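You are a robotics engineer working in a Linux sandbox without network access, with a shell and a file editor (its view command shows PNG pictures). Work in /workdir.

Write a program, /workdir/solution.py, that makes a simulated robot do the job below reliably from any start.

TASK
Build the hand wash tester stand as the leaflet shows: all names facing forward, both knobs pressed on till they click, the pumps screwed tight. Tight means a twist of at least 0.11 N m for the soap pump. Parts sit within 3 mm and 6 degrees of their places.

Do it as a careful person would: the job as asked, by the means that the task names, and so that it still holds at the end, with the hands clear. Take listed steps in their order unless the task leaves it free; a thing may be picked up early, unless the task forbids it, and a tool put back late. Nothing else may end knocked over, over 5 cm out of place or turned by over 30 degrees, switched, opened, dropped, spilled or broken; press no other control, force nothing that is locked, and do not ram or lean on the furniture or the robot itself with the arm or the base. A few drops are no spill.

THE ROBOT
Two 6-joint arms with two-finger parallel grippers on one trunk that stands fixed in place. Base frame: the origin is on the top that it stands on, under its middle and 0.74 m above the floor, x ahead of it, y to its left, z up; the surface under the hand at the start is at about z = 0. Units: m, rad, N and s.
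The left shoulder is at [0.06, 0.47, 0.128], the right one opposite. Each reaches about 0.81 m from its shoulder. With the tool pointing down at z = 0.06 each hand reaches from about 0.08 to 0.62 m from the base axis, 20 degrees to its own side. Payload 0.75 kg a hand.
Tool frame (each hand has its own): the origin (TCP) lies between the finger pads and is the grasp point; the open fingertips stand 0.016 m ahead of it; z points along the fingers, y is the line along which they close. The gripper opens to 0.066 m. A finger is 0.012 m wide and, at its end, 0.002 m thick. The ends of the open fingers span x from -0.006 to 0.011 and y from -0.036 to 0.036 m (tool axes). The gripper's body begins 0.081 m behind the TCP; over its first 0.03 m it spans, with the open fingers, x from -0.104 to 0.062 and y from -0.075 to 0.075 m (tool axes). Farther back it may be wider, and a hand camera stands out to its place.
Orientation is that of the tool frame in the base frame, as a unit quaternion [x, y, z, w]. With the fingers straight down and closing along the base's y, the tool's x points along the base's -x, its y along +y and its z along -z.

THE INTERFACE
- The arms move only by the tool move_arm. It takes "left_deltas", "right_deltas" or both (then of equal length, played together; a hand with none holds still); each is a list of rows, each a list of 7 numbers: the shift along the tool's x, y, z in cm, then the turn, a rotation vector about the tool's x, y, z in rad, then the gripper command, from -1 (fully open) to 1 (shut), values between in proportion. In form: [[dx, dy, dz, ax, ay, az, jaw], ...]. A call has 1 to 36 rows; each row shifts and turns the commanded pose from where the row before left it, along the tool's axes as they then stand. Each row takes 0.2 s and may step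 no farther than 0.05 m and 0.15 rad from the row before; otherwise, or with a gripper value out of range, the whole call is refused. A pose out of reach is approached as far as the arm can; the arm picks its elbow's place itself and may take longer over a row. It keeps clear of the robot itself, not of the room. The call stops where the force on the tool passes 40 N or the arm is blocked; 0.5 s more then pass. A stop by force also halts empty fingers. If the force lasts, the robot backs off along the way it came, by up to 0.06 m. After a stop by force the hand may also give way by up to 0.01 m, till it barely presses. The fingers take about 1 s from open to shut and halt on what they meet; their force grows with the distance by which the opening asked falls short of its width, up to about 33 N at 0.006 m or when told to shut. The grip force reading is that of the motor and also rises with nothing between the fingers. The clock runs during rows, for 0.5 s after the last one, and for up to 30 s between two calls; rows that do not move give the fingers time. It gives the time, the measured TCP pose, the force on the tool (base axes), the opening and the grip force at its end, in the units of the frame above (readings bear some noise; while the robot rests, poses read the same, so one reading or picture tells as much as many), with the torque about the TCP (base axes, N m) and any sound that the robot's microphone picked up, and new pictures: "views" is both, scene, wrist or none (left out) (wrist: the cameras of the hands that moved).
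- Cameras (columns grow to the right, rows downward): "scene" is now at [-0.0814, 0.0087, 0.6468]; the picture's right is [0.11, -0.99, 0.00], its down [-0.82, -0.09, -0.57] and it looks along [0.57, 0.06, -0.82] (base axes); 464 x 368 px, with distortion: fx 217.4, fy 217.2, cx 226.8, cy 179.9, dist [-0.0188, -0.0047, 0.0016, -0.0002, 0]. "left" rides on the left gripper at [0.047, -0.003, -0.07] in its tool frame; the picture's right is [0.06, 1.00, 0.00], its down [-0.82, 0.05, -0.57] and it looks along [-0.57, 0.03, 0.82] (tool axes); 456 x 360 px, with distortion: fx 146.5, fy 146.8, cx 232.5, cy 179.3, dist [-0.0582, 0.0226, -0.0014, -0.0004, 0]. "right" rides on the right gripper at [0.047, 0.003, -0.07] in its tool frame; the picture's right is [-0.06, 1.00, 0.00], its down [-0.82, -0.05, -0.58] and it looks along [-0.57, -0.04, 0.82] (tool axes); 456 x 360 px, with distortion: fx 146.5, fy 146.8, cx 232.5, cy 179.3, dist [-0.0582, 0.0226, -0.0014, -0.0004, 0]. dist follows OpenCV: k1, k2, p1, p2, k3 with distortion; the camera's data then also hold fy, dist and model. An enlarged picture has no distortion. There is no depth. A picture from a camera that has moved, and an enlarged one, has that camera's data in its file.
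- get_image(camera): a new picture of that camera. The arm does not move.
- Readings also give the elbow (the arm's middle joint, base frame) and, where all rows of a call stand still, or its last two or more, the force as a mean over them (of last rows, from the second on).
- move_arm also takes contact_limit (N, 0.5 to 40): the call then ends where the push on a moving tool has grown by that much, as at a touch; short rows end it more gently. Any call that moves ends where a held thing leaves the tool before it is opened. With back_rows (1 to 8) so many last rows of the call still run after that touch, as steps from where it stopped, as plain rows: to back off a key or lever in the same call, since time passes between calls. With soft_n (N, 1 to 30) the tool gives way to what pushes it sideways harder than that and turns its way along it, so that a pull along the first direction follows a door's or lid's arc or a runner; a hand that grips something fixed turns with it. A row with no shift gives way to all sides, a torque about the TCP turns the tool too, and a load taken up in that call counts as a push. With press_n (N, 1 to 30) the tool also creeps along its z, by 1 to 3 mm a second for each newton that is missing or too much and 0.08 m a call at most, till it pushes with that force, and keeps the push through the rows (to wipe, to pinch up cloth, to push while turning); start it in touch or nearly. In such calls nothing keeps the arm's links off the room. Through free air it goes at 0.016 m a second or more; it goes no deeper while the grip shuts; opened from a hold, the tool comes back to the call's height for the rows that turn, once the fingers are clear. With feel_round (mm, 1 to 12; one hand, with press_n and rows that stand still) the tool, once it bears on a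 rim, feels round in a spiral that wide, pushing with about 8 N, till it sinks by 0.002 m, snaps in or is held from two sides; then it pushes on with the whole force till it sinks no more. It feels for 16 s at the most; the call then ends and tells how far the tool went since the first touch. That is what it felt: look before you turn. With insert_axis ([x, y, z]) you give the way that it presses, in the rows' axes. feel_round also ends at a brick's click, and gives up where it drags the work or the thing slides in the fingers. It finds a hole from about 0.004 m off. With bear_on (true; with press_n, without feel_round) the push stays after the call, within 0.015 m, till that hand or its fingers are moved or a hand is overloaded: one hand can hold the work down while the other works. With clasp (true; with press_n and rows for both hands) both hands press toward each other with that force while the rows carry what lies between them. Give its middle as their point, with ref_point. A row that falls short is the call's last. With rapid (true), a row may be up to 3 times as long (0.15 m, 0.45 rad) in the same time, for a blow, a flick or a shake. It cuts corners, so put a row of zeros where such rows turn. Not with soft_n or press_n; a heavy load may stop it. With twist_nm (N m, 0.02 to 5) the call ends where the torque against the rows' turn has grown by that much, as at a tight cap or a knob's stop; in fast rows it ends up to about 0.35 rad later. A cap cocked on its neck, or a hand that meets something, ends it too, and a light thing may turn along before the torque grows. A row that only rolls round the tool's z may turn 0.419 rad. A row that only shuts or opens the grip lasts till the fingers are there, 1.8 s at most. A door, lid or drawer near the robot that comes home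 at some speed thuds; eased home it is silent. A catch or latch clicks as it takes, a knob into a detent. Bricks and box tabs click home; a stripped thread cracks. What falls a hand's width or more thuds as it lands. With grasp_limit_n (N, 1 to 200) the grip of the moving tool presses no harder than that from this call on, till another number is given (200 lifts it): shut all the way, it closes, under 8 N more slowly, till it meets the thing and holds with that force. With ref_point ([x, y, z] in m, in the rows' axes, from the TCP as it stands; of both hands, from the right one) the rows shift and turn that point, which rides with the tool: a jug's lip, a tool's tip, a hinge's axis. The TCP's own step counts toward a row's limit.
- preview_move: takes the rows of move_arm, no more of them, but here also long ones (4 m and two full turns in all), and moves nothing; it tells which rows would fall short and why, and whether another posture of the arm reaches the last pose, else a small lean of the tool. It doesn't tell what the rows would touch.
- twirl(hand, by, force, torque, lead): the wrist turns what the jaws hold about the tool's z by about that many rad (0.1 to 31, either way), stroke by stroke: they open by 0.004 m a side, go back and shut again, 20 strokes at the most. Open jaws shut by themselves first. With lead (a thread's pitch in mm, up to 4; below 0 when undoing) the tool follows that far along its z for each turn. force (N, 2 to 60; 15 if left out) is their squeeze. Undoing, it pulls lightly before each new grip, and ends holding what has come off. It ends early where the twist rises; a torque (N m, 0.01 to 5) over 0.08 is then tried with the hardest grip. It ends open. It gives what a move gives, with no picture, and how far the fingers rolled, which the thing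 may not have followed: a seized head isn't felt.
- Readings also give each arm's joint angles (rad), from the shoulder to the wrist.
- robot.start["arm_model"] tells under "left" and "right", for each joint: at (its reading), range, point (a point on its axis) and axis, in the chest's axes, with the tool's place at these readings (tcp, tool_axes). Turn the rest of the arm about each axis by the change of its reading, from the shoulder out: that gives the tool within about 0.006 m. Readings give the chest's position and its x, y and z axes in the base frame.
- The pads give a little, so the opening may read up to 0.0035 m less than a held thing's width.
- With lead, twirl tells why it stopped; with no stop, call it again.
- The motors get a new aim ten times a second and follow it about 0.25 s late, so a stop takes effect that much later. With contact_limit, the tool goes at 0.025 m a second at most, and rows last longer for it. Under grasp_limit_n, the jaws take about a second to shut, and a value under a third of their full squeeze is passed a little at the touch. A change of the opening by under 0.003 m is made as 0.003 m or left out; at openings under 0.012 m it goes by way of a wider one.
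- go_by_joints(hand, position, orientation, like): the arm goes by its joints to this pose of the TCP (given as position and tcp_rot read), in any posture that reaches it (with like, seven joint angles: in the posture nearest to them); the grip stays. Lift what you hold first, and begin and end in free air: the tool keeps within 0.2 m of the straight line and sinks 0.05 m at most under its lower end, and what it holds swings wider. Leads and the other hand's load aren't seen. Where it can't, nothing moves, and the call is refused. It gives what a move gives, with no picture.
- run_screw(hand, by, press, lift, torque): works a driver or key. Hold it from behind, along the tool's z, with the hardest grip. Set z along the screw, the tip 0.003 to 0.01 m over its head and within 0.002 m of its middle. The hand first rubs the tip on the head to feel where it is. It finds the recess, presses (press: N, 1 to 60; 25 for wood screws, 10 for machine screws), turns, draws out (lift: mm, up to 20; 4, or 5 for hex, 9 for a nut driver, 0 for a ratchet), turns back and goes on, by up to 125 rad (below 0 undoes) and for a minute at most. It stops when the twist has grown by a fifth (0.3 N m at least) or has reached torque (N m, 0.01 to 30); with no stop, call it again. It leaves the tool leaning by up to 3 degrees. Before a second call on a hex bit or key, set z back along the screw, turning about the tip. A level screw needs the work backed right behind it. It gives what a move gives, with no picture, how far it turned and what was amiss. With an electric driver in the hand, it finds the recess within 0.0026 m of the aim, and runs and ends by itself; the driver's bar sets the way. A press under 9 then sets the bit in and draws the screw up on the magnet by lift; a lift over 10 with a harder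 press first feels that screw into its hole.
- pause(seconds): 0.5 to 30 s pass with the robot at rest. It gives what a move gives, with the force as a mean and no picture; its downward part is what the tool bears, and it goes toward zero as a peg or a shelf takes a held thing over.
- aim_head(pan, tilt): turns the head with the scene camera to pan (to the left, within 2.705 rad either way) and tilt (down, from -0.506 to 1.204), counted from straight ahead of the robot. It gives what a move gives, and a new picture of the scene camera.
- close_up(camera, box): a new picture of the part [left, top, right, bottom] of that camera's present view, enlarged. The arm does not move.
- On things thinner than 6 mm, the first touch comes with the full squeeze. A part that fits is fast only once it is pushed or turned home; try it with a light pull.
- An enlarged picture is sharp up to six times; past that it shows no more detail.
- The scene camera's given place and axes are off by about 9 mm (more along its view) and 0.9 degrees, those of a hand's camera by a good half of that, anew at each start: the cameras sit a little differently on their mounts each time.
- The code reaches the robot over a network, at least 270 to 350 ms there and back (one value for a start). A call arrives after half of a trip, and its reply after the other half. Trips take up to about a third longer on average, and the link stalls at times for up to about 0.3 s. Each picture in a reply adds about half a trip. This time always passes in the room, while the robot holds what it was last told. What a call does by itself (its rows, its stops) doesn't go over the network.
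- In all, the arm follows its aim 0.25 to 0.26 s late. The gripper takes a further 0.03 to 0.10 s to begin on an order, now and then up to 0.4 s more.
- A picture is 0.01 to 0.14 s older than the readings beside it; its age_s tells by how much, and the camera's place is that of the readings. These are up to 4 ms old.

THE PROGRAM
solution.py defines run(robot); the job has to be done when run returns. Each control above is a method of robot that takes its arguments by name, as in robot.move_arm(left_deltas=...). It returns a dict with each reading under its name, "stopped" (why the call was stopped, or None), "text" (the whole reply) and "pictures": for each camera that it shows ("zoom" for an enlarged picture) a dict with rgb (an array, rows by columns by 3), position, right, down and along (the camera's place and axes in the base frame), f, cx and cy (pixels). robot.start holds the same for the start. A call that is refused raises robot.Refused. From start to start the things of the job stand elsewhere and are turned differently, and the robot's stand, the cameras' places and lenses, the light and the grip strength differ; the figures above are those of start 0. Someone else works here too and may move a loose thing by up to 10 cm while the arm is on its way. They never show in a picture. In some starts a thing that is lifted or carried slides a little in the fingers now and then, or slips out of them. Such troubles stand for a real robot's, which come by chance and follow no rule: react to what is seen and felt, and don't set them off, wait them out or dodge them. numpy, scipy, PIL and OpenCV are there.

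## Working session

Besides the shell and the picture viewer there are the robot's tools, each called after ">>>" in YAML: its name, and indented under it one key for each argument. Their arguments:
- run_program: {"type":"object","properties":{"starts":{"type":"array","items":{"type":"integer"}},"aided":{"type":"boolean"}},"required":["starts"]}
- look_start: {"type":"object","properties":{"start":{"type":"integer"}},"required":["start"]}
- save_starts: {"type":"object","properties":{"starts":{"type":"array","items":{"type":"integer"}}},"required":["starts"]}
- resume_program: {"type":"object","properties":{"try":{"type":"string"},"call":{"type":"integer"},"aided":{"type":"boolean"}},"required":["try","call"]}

Start 0 reads:
time_s: 0.0
left_position: [0.3201, 0.149, 0.2168]
left_tcp_rot: [0.002, 1.0, 0.009, -0.007]
left_contact_force: [-0.8, -0.1, -0.4]
left_torque: [0.02, 0.02, 0.0]
left_grip_width: 0.0659
left_gripper_force: 0.0
left_joint angles: [0.89, 0.199, 0.0, 1.351, 0.0, 1.614, 0.885]
left_elbow: [0.1338, 0.379, 0.41]
right_position: [0.3279, -0.1283, 0.2162]
right_tcp_rot: [-0.004, 1.0, -0.009, -0.008]
right_contact_force: [-0.1, -0.3, 0.0]
right_torque: [0.03, -0.01, -0.03]
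right_grip_width: 0.0659
right_gripper_force: 0.0
right_joint angles: [0.906, 0.278, 0.0, 1.241, 0.002, 1.648, 0.897]
right_elbow: [0.1457, -0.36, 0.4]
chest position: [0.0, 0.0001, 0.1282]
chest axes: [[1.0, 0.0, 0.0], [0.0, 1.0, 0.0], [0.0, 0.0, 1.0]]
head pan, tilt: [0.11, 0.965]
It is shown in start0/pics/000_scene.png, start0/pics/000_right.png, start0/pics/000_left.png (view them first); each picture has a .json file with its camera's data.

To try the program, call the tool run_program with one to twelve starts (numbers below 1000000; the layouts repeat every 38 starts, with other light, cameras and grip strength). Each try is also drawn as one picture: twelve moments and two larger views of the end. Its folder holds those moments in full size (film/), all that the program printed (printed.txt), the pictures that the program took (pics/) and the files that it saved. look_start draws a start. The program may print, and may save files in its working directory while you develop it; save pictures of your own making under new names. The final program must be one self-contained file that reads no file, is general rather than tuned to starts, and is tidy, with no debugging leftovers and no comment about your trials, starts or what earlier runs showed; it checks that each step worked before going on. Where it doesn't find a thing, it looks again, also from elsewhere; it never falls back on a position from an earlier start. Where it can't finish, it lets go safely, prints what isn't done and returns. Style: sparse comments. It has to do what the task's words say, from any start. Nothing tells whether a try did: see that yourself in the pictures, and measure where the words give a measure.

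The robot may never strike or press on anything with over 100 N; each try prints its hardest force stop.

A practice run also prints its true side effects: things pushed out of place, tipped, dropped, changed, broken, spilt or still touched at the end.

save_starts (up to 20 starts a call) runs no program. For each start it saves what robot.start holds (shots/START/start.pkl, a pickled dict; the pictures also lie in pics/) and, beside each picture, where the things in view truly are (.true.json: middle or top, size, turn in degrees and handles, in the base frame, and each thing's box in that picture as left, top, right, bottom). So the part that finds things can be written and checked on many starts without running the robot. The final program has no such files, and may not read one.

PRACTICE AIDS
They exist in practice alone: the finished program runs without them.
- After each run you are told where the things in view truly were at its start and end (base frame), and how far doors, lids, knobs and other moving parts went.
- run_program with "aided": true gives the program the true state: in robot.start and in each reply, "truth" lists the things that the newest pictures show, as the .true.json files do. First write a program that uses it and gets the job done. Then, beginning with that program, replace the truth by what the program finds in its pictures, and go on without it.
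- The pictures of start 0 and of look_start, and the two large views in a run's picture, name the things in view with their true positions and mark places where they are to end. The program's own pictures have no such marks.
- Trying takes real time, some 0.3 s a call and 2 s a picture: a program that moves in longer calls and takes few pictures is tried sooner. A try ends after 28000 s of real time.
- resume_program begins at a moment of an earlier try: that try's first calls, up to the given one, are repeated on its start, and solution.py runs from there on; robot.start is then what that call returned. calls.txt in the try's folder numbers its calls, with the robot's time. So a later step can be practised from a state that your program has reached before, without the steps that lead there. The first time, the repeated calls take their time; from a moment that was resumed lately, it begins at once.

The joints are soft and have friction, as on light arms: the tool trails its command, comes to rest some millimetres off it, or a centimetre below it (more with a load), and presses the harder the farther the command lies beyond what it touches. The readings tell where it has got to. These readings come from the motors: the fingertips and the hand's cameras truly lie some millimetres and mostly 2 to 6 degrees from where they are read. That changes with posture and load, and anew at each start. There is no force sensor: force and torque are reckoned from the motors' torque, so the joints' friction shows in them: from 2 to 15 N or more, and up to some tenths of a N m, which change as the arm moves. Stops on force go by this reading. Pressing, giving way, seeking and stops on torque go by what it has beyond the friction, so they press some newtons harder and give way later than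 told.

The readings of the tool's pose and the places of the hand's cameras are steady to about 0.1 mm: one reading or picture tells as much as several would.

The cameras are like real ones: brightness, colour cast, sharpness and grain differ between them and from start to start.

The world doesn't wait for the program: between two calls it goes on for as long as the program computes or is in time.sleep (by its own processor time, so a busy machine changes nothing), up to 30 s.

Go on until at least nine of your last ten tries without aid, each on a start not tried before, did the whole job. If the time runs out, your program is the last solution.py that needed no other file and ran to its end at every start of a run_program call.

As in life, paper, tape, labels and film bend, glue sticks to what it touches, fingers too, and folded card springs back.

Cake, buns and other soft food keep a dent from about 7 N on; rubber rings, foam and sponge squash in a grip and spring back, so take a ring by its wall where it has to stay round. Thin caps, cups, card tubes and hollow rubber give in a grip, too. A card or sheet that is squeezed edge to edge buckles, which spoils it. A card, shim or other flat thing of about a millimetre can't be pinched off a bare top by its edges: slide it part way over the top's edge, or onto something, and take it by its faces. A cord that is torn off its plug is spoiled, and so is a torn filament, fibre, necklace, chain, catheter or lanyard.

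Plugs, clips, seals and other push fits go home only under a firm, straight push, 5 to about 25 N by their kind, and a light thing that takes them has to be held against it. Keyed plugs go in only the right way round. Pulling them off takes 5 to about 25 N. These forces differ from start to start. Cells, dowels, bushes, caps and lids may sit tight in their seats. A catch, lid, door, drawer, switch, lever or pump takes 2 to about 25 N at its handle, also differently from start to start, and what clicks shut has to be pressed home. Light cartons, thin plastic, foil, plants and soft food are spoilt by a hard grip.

```bash
cd /workdir; ls -laR . | head -50; cat start0/pics/*.json; nproc; free -g; python3 -c "import numpy, scipy, cv2, PIL; print(numpy.__version__, scipy.__version__, cv2.__version__, PIL.__version__)"; python3 --version
```

```text
.:
total 16
drwxr-xr-x  4 agent agent 4096 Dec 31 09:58 .
drwxr-xr-x 22 root  root  4096 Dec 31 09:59 ..
drwxr-xr-x  2 agent agent 4096 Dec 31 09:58 pics
drwxr-xr-x  3 agent agent 4096 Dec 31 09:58 start0

./pics:
total 8
drwxr-xr-x 2 agent agent 4096 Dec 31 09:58 .
drwxr-xr-x 4 agent agent 4096 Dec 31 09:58 ..

./start0:
total 12
drwxr-xr-x 3 agent agent 4096 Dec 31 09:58 .
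drwxr-xr-x 4 agent agent 4096 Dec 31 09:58 ..
drwxr-xr-x 2 agent agent 4096 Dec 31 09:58 pics

./start0/pics:
total 696
drwxr-xr-x 2 agent agent   4096 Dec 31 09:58 .
drwxr-xr-x 3 agent agent   4096 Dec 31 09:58 ..
-rw-r--r-- 1 agent agent    277 Jan  1  1970 000_left.json
-rw-r--r-- 1 agent agent 214442 Jan  1  1970 000_left.png
-rw-r--r-- 1 agent agent    279 Jan  1  1970 000_right.json
-rw-r--r-- 1 agent agent 236033 Jan  1  1970 000_right.png
-rw-r--r-- 1 agent agent    279 Jan  1  1970 000_scene.json
-rw-r--r-- 1 agent agent 236896 Jan  1  1970 000_scene.png
{"position": [0.2745, 0.1442, 0.2877], "right": [-0.0569, 0.9982, 0.0177], "down": [0.8247, 0.037, 0.5643], "along": [0.5626, 0.0468, -0.8254], "f": 146.5, "cx": 232.5, "cy": 179.3, "fy": 146.8, "dist": [-0.0582, 0.0226, -0.0014, -0.0004, 0], "model": "radial", "age_s": 0.048}{"position": [0.2819, -0.1241, 0.2863], "right": [0.0504, 0.9986, -0.019], "down": [0.8254, -0.031, 0.5637], "along": [0.5623, -0.0441, -0.8257], "f": 146.5, "cx": 232.5, "cy": 179.3, "fy": 146.8, "dist": [-0.0582, 0.0226, -0.0014, -0.0004, 0], "model": "radial", "age_s": 0.023}{"position": [-0.0814, 0.0087, 0.6468], "right": [0.1105, -0.9939, 0.0], "down": [-0.8171, -0.0909, -0.5692], "along": [0.5657, 0.0629, -0.8222], "f": 217.4, "cx": 226.8, "cy": 179.9, "fy": 217.2, "dist": [-0.0188, -0.0047, 0.0016, -0.0002, 0], "model": "radial", "age_s": 0.046}2
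               total        used        free      shared  buff/cache   available
Mem:               3           0           3           0           0           3
Swap:              0           0           0
2.3.5 1.16.1 4.12.0 12.3.0
Python 3.13.15
```

View /workdir/start0/pics/000_scene.png

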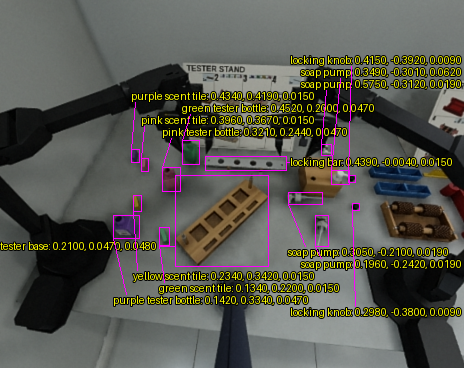

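View /workdir/start0/pics/000_right.png

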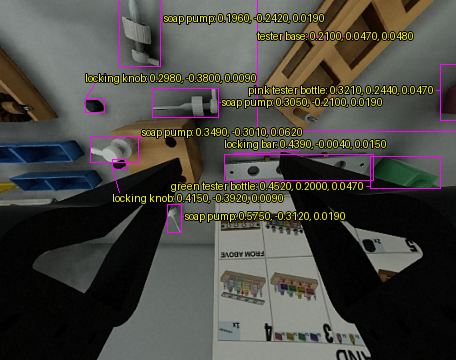

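View /workdir/start0/pics/000_left.png

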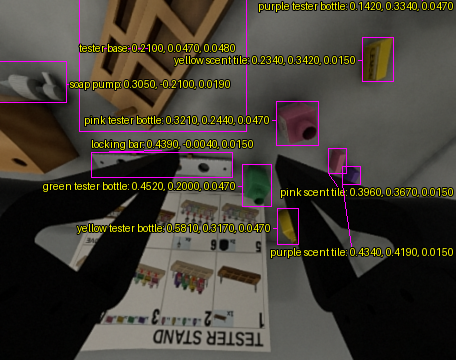

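```bash
cd /workdir; cat > solution.py <<'EOF'
import numpy as np
def run(robot):
    s = robot.start
    for k,v in s.items():
        if k!='pictures': print(k, v)
    r = robot.close_up(camera='scene', box=[170,55,300,160])
    print(r['text'])
    print({k:(v if k!='rgb' else v.shape) for k,v in r['pictures']['zoom'].items()})
    r = robot.close_up(camera='scene', box=[165,165,285,275])
    r = robot.close_up(camera='scene', box=[280,140,380,250])
    r = robot.close_up(camera='scene', box=[100,130,215,255])
    r = robot.close_up(camera='left', box=[70,180,290,360])
EOF
```

```text
(no output)
```

>>> run_program:
  starts: [0]
  aided: true

```text
start 0: the program ran to its end; ended at 3 s after 5 calls; force stops 0; side effects: none; picture: runs/001_start0/film.png
truly, at the start (base frame, m): tester base middle [0.21, 0.047, 0.048], turned -39.0 degrees; pink tester bottle middle [0.321, 0.244, 0.047], turned 25.0 degrees; pink scent tile middle [0.396, 0.367, 0.015], turned -166.0 degrees; yellow tester bottle middle [0.581, 0.317, 0.047], turned -138.0 degrees; yellow scent tile middle [0.234, 0.342, 0.015], turned 30.0 degrees; green tester bottle middle [0.452, 0.2, 0.047], turned 164.0 degrees; green scent tile middle [0.134, 0.22, 0.015], turned 32.0 degrees; purple tester bottle middle [0.142, 0.334, 0.047], turned -85.0 degrees; purple scent tile middle [0.434, 0.419, 0.015], turned -169.0 degrees; locking bar middle [0.439, -0.004, 0.015], turned -89.0 degrees; soap pump middle [0.575, -0.312, 0.019], turned -131.0 degrees; soap pump middle [0.305, -0.21, 0.019], turned 129.0 degrees; soap pump middle [0.196, -0.242, 0.019], turned 21.0 degrees; soap pump middle [0.349, -0.301, 0.062], turned -19.0 degrees; locking knob middle [0.415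, -0.392, 0.009], turned 114.0 degrees; locking knob middle [0.298, -0.38, 0.009], turned -149.0 degrees
truly, at the end (base frame, m): tester base middle [0.21, 0.047, 0.048], turned -39.0 degrees; pink tester bottle middle [0.321, 0.244, 0.047], turned 25.0 degrees; pink scent tile middle [0.396, 0.367, 0.015], turned -166.0 degrees; yellow tester bottle middle [0.581, 0.317, 0.047], turned -138.0 degrees; yellow scent tile middle [0.234, 0.342, 0.015], turned 30.0 degrees; green tester bottle middle [0.452, 0.2, 0.047], turned 164.0 degrees; green scent tile middle [0.134, 0.22, 0.015], turned 32.0 degrees; purple tester bottle middle [0.142, 0.334, 0.047], turned -85.0 degrees; purple scent tile middle [0.434, 0.419, 0.015], turned -169.0 degrees; locking bar middle [0.439, -0.004, 0.015], turned -89.0 degrees; soap pump middle [0.575, -0.312, 0.019], turned -131.0 degrees; soap pump middle [0.305, -0.21, 0.019], turned 129.0 degrees; soap pump middle [0.196, -0.242, 0.019], turned 21.0 degrees; soap pump middle [0.349, -0.301, 0.062], turned -19.0 degrees; locking knob middle [0.415, -0.392, 0.009], turned 114.0 degrees; locking knob middle [0.298, -0.38, 0.009], turned -149.0 degrees
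: [0.03, 0.041, 0.107], 'yaw': 129.0, 'tilt': 100, 'foot_top_z': [-0.008, 0.046]}, {'name': 'soap pump', 'centre': [0.196, -0.242, 0.019], 'size': [0.03, 0.041, 0.107], 'yaw': 21.0, 'tilt': 100, 'foot_top_z': [-0.008, 0.046]}, {'name': 'soap pump', 'centre': [0.349, -0.301, 0.062], 'size': [0.03, 0.041, 0.107], 'yaw': -19.0, 'tilt': 0, 'foot_top_z': [0.008, 0.115]}, {'name': 'locking knob', 'centre': [0.415, -0.392, 0.009], 'size': [0.02, 0.02, 0.018], 'yaw': 114.0, 'tilt': 0, 'foot_top_z': [0.0, 0.018]}, {'name': 'locking knob', 'centre': [0.298, -0.38, 0.009], 'size': [0.02, 0.02, 0.018], 'yaw': -149.0, 'tilt': 0, 'foot_top_z': [0.0, 0.018]}]
arm_model {'left': {'at': [0.88959, 0.19932, 0.0, 1.35036, 0.00087, 1.61426, 0.88471], 'range': [[-3.05433, 3.05433], [-1.81514, 1.22173], [0.0, 0.0], [0.03491, 3.10669], [-3.05433, 3.05433], [-1.8326, 2.19911], [-3.05433, 3.05433]], 'point': [[0.06, 0.47, -0.048], [0.06, 0.47, 0.0], [0.06, 0.47, 0.0], [0.1342, 0.3785, 0.2823], [0.2601, 0.2232, 0.2865], [0.323, 0.1455, 0.2887], [0.3215, 0.1473, 0.1839]], 'axis': [[0.0, 0.0, -1.0], [0.7769, 0.6297, 0.0], [0.0, 0.0, 0.0], [0.7769, 0.6297, 0.0], [-0.6295, 0.7767, -0.0212], [0.7769, 0.6297, -0.0009], [0.0147, -0.0168, 0.9998]], 'slides': [False, False, False, False, False, False, False], 'tcp': [0.3202, 0.1488, 0.089], 'tool_axes': [[-0.9999, 0.004, 0.014], [0.0043, 0.9999, 0.0167], [-0.0139, 0.0168, -0.9998]]}, 'right': {'at': [0.90565, 0.27768, 0.0, 1.24093, 0.00087, 1.64724, 0.89692], 'range': [[-3.05433, 3.05433], [-1.81514, 1.22173], [0.0, 0.0], [0.03491, 3.10669], [-3.05433, 3.05433], [-1.8326, 2.19911], [-3.05433, 3.05433]], 'point': [[0.06, -0.47, -0.048], [0.06, -0.47, 0.0], [0.06, -0.47, 0.0], [0.1461, -0.3602, 0.2722], [0.2694, -0.2031, 0.2826], [0.331, -0.1245, 0.2879], [0.3294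, -0.1264, 0.1832]], 'axis': [[0.0, 0.0, 1.0], [-0.7869, 0.6171, 0.0], [0.0, 0.0, 0.0], [-0.7869, 0.6171, 0.0], [0.6163, 0.7858, 0.0522], [-0.7869, 0.6171, 0.0009], [-0.0156, -0.0184, -0.9997]], 'slides': [False, False, False, False, False, False, False], 'tcp': [0.3279, -0.1282, 0.0882], 'tool_axes': [[-0.9999, -0.008, 0.015], [-0.0082, 0.9998, -0.0183], [-0.0148, -0.0184, -0.9997]]}}
3.50 times; it has an f, cx and cy of its own
{'position': array([-0.0814,  0.0087,  0.6468]), 'right': array([ 0.1105, -0.9939,  0.    ]), 'down': array([-0.8171, -0.0909, -0.5692]), 'along': array([ 0.5657,  0.0629, -0.8222]), 'f': 761.7, 'cx': 202.7, 'cy': 443.6, 'age_s': 0.036, 'rgb': (374, 464, 3)}
```

>>> save_starts:
  starts: [0,1,2,3,4,5,6,7,8,9,10,11,12,13,14,15,16,17,18,19]

```text
shots/0: start.pkl, pics/000_scene.true.json, pics/000_right.true.json, pics/000_left.true.json
shots/1: start.pkl, pics/000_scene.true.json, pics/000_right.true.json, pics/000_left.true.json
shots/2: start.pkl, pics/000_scene.true.json, pics/000_right.true.json, pics/000_left.true.json
shots/3: start.pkl, pics/000_scene.true.json, pics/000_right.true.json, pics/000_left.true.json
shots/4: start.pkl, pics/000_scene.true.json, pics/000_right.true.json, pics/000_left.true.json
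shots/5: start.pkl, pics/000_scene.true.json, pics/000_right.true.json, pics/000_left.true.json
shots/6: start.pkl, pics/000_scene.true.json, pics/000_right.true.json, pics/000_left.true.json
shots/7: start.pkl, pics/000_scene.true.json, pics/000_right.true.json, pics/000_left.true.json
shots/8: start.pkl, pics/000_scene.true.json, pics/000_right.true.json, pics/000_left.true.json
shots/9: start.pkl, pics/000_scene.true.json, pics/000_right.true.json, pics/000_left.true.json
shots/10: start.pkl, pics/000_scene.true.json, pics/000_right.true.json, pics/000_left.true.json
shots/11: start.pkl, pics/000_scene.true.json, pics/000_right.true.json, pics/000_left.true.json
shots/12: start.pkl, pics/000_scene.true.json, pics/000_right.true.json, pics/000_left.true.json
shots/13: start.pkl, pics/000_scene.true.json, pics/000_right.true.json, pics/000_left.true.json
shots/14: start.pkl, pics/000_scene.true.json, pics/000_right.true.json, pics/000_left.true.json
shots/15: start.pkl, pics/000_scene.true.json, pics/000_right.true.json, pics/000_left.true.json
shots/16: start.pkl, pics/000_scene.true.json, pics/000_right.true.json, pics/000_left.true.json
shots/17: start.pkl, pics/000_scene.true.json, pics/000_right.true.json, pics/000_left.true.json
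shots/18: start.pkl, pics/000_scene.true.json, pics/000_right.true.json, pics/000_left.true.json
shots/19: start.pkl, pics/000_scene.true.json, pics/000_right.true.json, pics/000_left.true.json
```

```bash
cd /workdir; ls -R runs/001_start0; cat runs/001_start0/printed.txt | cut -c1-4000; cat runs/001_start0/calls.txt; cat shots/0/pics/000_scene.true.json
```

```text
runs/001_start0:
calls.txt
film
film.png
pics
printed.txt
solution.py

runs/001_start0/film:
00_0s.png
01_0s.png
02_0s.png
03_0s.png
04_0s.png
05_0s.png
06_3s.png
07_3s.png
08_3s.png
09_3s.png
10_3s.png
11_3s.png

runs/001_start0/pics:
000_left.json
000_left.png
000_right.json
000_right.png
000_scene.json
000_scene.png
001_zoom.json
001_zoom.png
002_zoom.json
002_zoom.png
003_zoom.json
003_zoom.png
004_zoom.json
004_zoom.png
005_zoom.json
005_zoom.png
stopped None
text time_s: 0.0
left_position: [0.3201, 0.149, 0.2168]
left_tcp_rot: [0.002, 1.0, 0.009, -0.007]
left_contact_force: [-0.8, -0.1, -0.4]
left_torque: [0.02, 0.02, 0.0]
left_grip_width: 0.0659
left_gripper_force: 0.0
left_joint angles: [0.89, 0.199, 0.0, 1.351, 0.0, 1.614, 0.885]
left_elbow: [0.1338, 0.379, 0.41]
right_position: [0.3279, -0.1283, 0.2162]
right_tcp_rot: [-0.004, 1.0, -0.009, -0.008]
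right_contact_force: [-0.1, -0.3, 0.0]
right_torque: [0.03, -0.01, -0.03]
right_grip_width: 0.0659
right_gripper_force: 0.0
right_joint angles: [0.906, 0.278, 0.0, 1.241, 0.002, 1.648, 0.897]
right_elbow: [0.1457, -0.36, 0.4]
chest position: [0.0, 0.0001, 0.1282]
chest axes: [[1.0, 0.0, 0.0], [0.0, 1.0, 0.0], [0.0, 0.0, 1.0]]
head pan, tilt: [0.11, 0.965]
time_s 0.0
left_position [0.3201, 0.149, 0.2168]
left_tcp_rot [0.002, 1.0, 0.009, -0.007]
left_contact_force [-0.8, -0.1, -0.4]
left_torque [0.02, 0.02, 0.0]
left_grip_width 0.0659
left_gripper_force 0.0
left_joint angles [0.89, 0.199, 0.0, 1.351, 0.0, 1.614, 0.885]
left_elbow [0.1338, 0.379, 0.41]
right_position [0.3279, -0.1283, 0.2162]
right_tcp_rot [-0.004, 1.0, -0.009, -0.008]
right_contact_force [-0.1, -0.3, 0.0]
right_torque [0.03, -0.01, -0.03]
right_grip_width 0.0659
right_gripper_force 0.0
right_joint angles [0.906, 0.278, 0.0, 1.241, 0.002, 1.648, 0.897]
right_elbow [0.1457, -0.36, 0.4]
chest position [0.0, 0.0001, 0.1282]
chest axes [[1.0, 0.0, 0.0], [0.0, 1.0, 0.0], [0.0, 0.0, 1.0]]
head pan, tilt [0.11, 0.965]
truth [{'name': 'tester base', 'centre': [0.21, 0.047, 0.048], 'size': [0.304, 0.1, 0.097], 'yaw': -39.0, 'tilt': 0, 'foot_top_z': [0.0, 0.097]}, {'name': 'pink tester bottle', 'centre': [0.321, 0.244, 0.047], 'size': [0.042, 0.042, 0.094], 'yaw': 25.0, 'tilt': 0, 'foot_top_z': [0.0, 0.094]}, {'name': 'pink scent tile', 'centre': [0.396, 0.367, 0.015], 'size': [0.044, 0.012, 0.03], 'yaw': -166.0, 'tilt': 0, 'foot_top_z': [0.0, 0.03]}, {'name': 'yellow tester bottle', 'centre': [0.581, 0.317, 0.047], 'size': [0.042, 0.042, 0.094], 'yaw': -138.0, 'tilt': 0, 'foot_top_z': [0.0, 0.094]}, {'name': 'yellow scent tile', 'centre': [0.234, 0.342, 0.015], 'size': [0.044, 0.012, 0.03], 'yaw': 30.0, 'tilt': 0, 'foot_top_z':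 [0.0, 0.03]}, {'name': 'green tester bottle', 'centre': [0.452, 0.2, 0.047], 'size': [0.042, 0.042, 0.094], 'yaw': 164.0, 'tilt': 0, 'foot_top_z': [0.0, 0.094]}, {'name': 'green scent tile', 'centre': [0.134, 0.22, 0.015], 'size': [0.044, 0.012, 0.03], 'yaw': 32.0, 'tilt': 0, 'foot_top_z': [0.0, 0.03]}, {'name': 'purple tester bottle', 'centre': [0.142, 0.334, 0.047], 'size': [0.042, 0.042, 0.094], 'yaw': -85.0, 'tilt': 0, 'foot_top_z': [0.0, 0.094]}, {'name': 'purple scent tile', 'centre': [0.434, 0.419, 0.015], 'size': [0.044, 0.012, 0.03], 'yaw': -169.0, 'tilt': 0, 'foot_top_z': [0.0, 0.03]}, {'name': 'locking bar', 'centre': [0.439, -0.004, 0.015], 'size': [0.3, 0.04, 0.007], 'yaw': -89.0, 'tilt': 0, 'foot_top_z': [0.012, 0.019]}, {'name': 'soap pump', 'centre': [0.575, -0.312, 0.019], 'size': [0.03, 0.041, 0.107], 'yaw': -131.0, 'tilt': 100, 'foot_top_z': [-0.008, 0.046]}, {'name': 'soap pump', 'centre': [0.305, -0.21, 0.019], 'size': [0.03, 0.041, 0.107], 'yaw': 129.0, 'tilt': 100, 'foot_top_z': [-0.008, 0.046]}, {'name': 'soap pump', 'centre': [0.196, -0.242, 0.019], 'size': [0.03, 0.041, 0.107], 'yaw': 21.0, 'tilt': 100, 'foot_top_z': [-0.008, 0.046]}, {'name': 'soap pump', 'centre': [0.349, -0.301, 0.062], 'size': [0.03, 0.041, 0.107], 'yaw': -19.0, 'tilt': 0, 'foot_top_z': [0.008, 0.115]}, {'name': 'locking knob', 'centre': [0.415, -0.392, 0.009], 'size': [0.02, 0.02, 0.018], 'yaw': 114.0, 'tilt': 0, 'foot_top_z': [0.0, 0.018]}, {'name': 'locking knob', 'centre': [0.298, -0.38, 0.009], 'size': [0.02, 0.02, 0.018], 'yaw': -149.0, 'tilt': 0, 'foot_top_z': [0.0, 0.018]}]
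arm_model {'left': {'at': [0.88959, 0.19932, 0.0, 1.35036, 0.00087, 1.61426, 0.88471], 'range': [[-3.05433, 3.05433], [-1.81514, 1.22173], [0.0, 0.0], [0.03491, 3.10669], [-3.05433, 3.05433], [-1.8326, 2.19911], [-3.05433, 3.05433]], 'point': [[0.06, 0.47, -0.048], [0.06, 0.47, 0.0], [0.06, 0.47, 0.0], [0.1342, 0.3785, 0.2823], [0.2601, 0.2232, 0.2865], [0.323, 0.1455, 0.2887], [0.3215, 0.1473, 0.1839]], 'axis': [[0.0, 0.0, -1.0], [0.7769, 0.6297, 0.0], [0.0, 0.0, 0.0], [0.7769, 0.6297, 0.0], [-0.6295, 0.7767, -0.0212], [0.7769, 0.6297, -0.0009], [0.0147, -0.0168, 0.9998]], 'slides': [False, False, False, False, False, False, False], 'tcp': [0.3202, 0.1488, 0.089], 'tool_axes': [[-0.9999, 0.004, 0.014], [0.0043, 0.9999, 0.0167], [-0.0139, 0.0168, -0.9998]]}, 'right': {'at': [0.90565, 0.27768, 0.0, 1.24093, 0.00087, 1.64724, 0.89692], 'range': [[-3.05433, 3.05433], [-1.81514, 1.22173], [0.0, 0.0], [0.03491, 3.10669], [-3.05433, 3.05433], [-1.8326, 2.19911], [-3.05433, 3.05433]], 'point': [[0.06, -0.47, -0.048], [0.06, -0.47, 0.0], [0.06, -0.47, 0.0], [0.1461, -0.3602, 0.2722], [0.2694, -0.2031, 0.2826], [0.331, -0.1245, 0.2879], [0.3294, -0.1264, 0.1832]], 'axis': [[0.0, 0.0, 1.0], [-0.7869, 0.6171, 0.0], [0.0, 0.0, 0.0], [-0.7869, 0.6171, 0.0], [0.6163, 0.7858, 0.0522], [-0.7869, 0.6171, 0.0009], [-0.0156, -0.0184, -0.9997]], 'slides': [False, False, False, False, False, False, False], 'tcp': [0.3279, -0.1282, 0.0882], 'tool_axes': [[-0.9999, -0.008, 0.015], [-0.0082, 0.9998, -0.0183], [-0.0148, -0.0184, -0.9997]]}}
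3.50 times; it has an f, cx and cy of its own
{'position': array([-0.0814,  0.0087,  0.6468]), 'right': array([ 0.1105, -0.9939,  0.    ]), 'down': array([-0.8171, -0.0909, -0.5692]), 'along': array([ 0.5657,  0.0629, -0.8222]), 'f': 761.7, 'cx': 202.7, 'cy': 443.6, 'age_s': 0.036, 'rgb': (374, 464, 3)}
1 0.2 s close_up
2 0.7 s close_up
3 1.2 s close_up
4 1.7 s close_up
5 2.3 s close_up
{"time_s": 0.0, "things": [{"name": "tester base", "centre": [0.21, 0.047, 0.048], "size": [0.304, 0.1, 0.097], "yaw": -39.0, "tilt": 0, "foot_top_z": [0.0, 0.097], "box": [175, 175, 268, 266]}, {"name": "pink tester bottle", "centre": [0.321, 0.244, 0.047], "size": [0.042, 0.042, 0.094], "yaw": 25.0, "tilt": 0, "foot_top_z": [0.0, 0.094], "box": [162, 167, 180, 191]}, {"name": "pink scent tile", "centre": [0.396, 0.367, 0.015], "size": [0.044, 0.012, 0.03], "yaw": -166.0, "tilt": 0, "foot_top_z": [0.0, 0.03], "box": [141, 158, 148, 171]}, {"name": "yellow tester bottle", "centre": [0.581, 0.317, 0.047], "size": [0.042, 0.042, 0.094], "yaw": -138.0, "tilt": 0, "foot_top_z": [0.0, 0.094]}, {"name": "yellow scent tile", "centre": [0.234, 0.342, 0.015], "size": [0.044, 0.012, 0.03], "yaw": 30.0, "tilt": 0, "foot_top_z": [0.0, 0.03], "box": [133, 195, 141, 211]}, {"name": "green tester bottle", "centre": [0.452, 0.2, 0.047], "size": [0.042, 0.042, 0.094], "yaw": 164.0, "tilt": 0, "foot_top_z": [0.0, 0.094], "box": [182, 140, 199, 164]}, {"name": "green scent tile", "centre": [0.134, 0.22, 0.015], "size": [0.044, 0.012, 0.03], "yaw": 32.0, "tilt": 0, "foot_top_z": [0.0, 0.03], "box": [159, 227, 169, 245]}, {"name": "purple tester bottle", "centre": [0.142, 0.334, 0.047], "size": [0.042, 0.042, 0.094], "yaw": -85.0, "tilt": 0, "foot_top_z": [0.0, 0.094], "box": [113, 215, 139, 238]}, {"name": "purple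 scent tile", "centre": [0.434, 0.419, 0.015], "size": [0.044, 0.012, 0.03], "yaw": -169.0, "tilt": 0, "foot_top_z": [0.0, 0.03], "box": [131, 149, 139, 162]}, {"name": "locking bar", "centre": [0.439, -0.004, 0.015], "size": [0.3, 0.04, 0.007], "yaw": -89.0, "tilt": 0, "foot_top_z": [0.012, 0.019], "box": [205, 156, 286, 170]}, {"name": "soap pump", "centre": [0.575, -0.312, 0.019], "size": [0.03, 0.041, 0.107], "yaw": -131.0, "tilt": 100, "foot_top_z": [-0.008, 0.046], "box": [321, 144, 331, 155]}, {"name": "soap pump", "centre": [0.305, -0.21, 0.019], "size": [0.03, 0.041, 0.107], "yaw": 129.0, "tilt": 100, "foot_top_z": [-0.008, 0.046], "box": [288, 192, 322, 204]}, {"name": "soap pump", "centre": [0.196, -0.242, 0.019], "size": [0.03, 0.041, 0.107], "yaw": 21.0, "tilt": 100, "foot_top_z": [-0.008, 0.046], "box": [315, 215, 328, 246]}, {"name": "soap pump", "centre": [0.349, -0.301, 0.062], "size": [0.03, 0.041, 0.107], "yaw": -19.0, "tilt": 0, "foot_top_z": [0.008, 0.115], "box": [331, 170, 349, 184]}, {"name": "locking knob", "centre": [0.415, -0.392, 0.009], "size": [0.02, 0.02, 0.018], "yaw": 114.0, "tilt": 0, "foot_top_z": [0.0, 0.018], "box": [348, 175, 355, 182]}, {"name": "locking knob", "centre": [0.298, -0.38, 0.009], "size": [0.02, 0.02, 0.018], "yaw": -149.0, "tilt": 0, "foot_top_z": [0.0, 0.018], "box": [352, 203, 359, 210]}]}
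```

View /workdir/runs/001_start0/film.png

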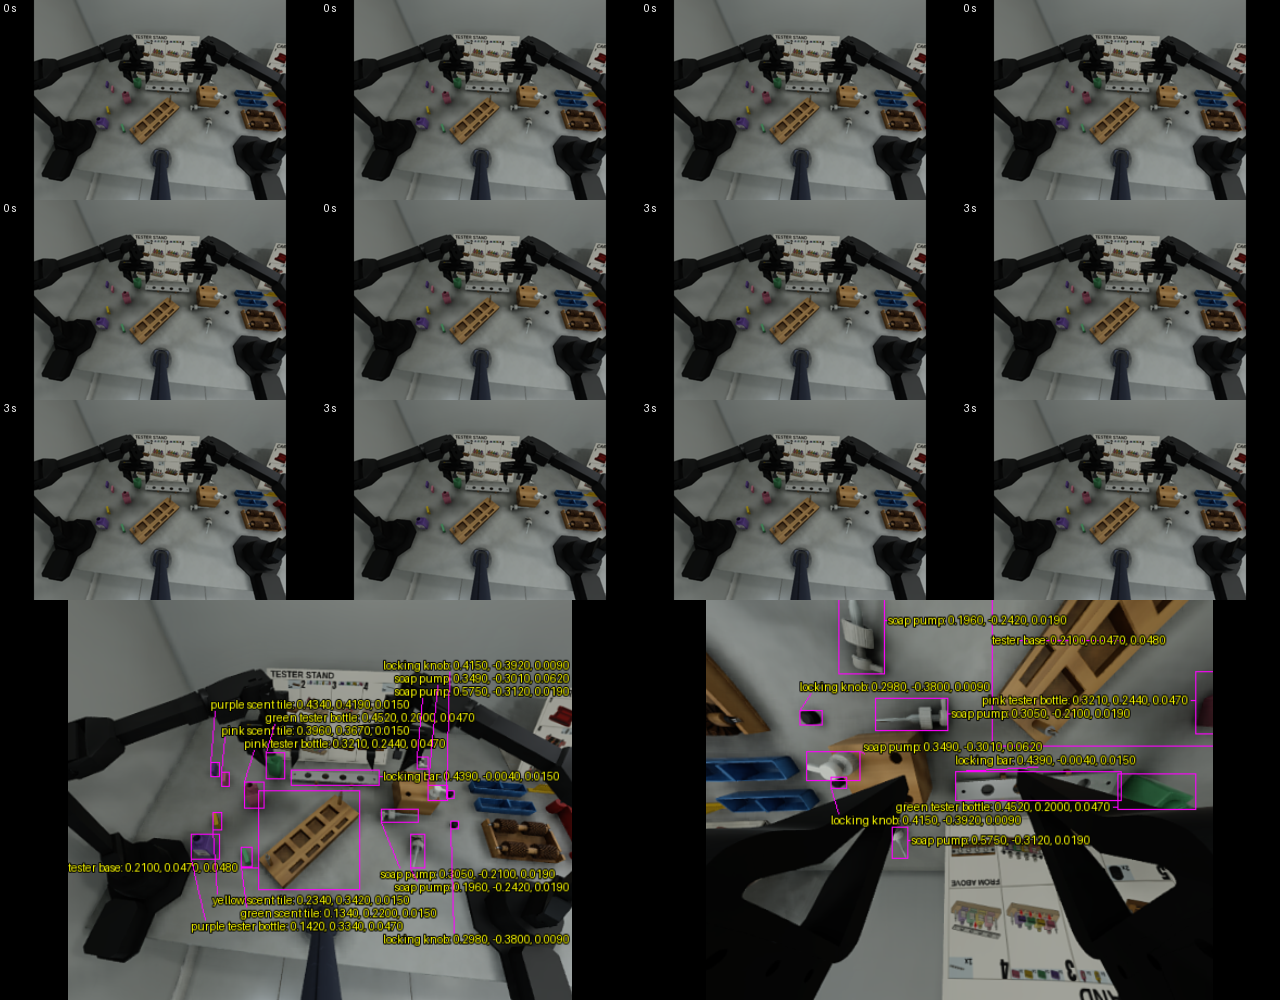

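```bash
cd /workdir; mkdir -p tools view; cat > tools/mont.py <<'EOF'
import sys
from PIL import Image, ImageDraw
def mont(paths, out, cols=3, scale=1.0, label=True):
    ims=[Image.open(p).convert('RGB') for p in paths]
    ims=[i.resize((int(i.width*scale),int(i.height*scale)),Image.LANCZOS) if scale!=1 else i for i in ims]
    w=max(i.width for i in ims); h=max(i.height for i in ims)
    rows=(len(ims)+cols-1)//cols
    M=Image.new('RGB',(w*min(cols,len(ims)),h*rows))
    d=ImageDraw.Draw(M)
    for k,i in enumerate(ims):
        M.paste(i,((k%cols)*w,(k//cols)*h))
        if label: d.text(((k%cols)*w+2,(k//cols)*h+2),'/'.join(paths[k].split('/')[-3:]).replace('/pics',''),fill=(255,255,0))
    M.save(out)
if __name__=='__main__':
    out=sys.argv[1]; cols=int(sys.argv[2]); scale=float(sys.argv[3])
    mont(sys.argv[4:],out,cols,scale)
EOF
python3 tools/mont.py view/a.png 3 1 runs/001_start0/pics/00[1-5]_zoom.png
python3 - <<'EOF'
import pickle
from PIL import Image
import sys
sys.path.insert(0,'tools')
from mont import mont
import os
os.makedirs('view/s',exist_ok=True)
for i in range(20):
    s=pickle.load(open(f'shots/{i}/start.pkl','rb'))
    Image.fromarray(s['pictures']['scene']['rgb']).save(f'view/s/{i}.png')
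mont([f'view/s/{i}.png' for i in range(12)],'view/b.png',4,1)
EOF
```

```text
(no output)
```

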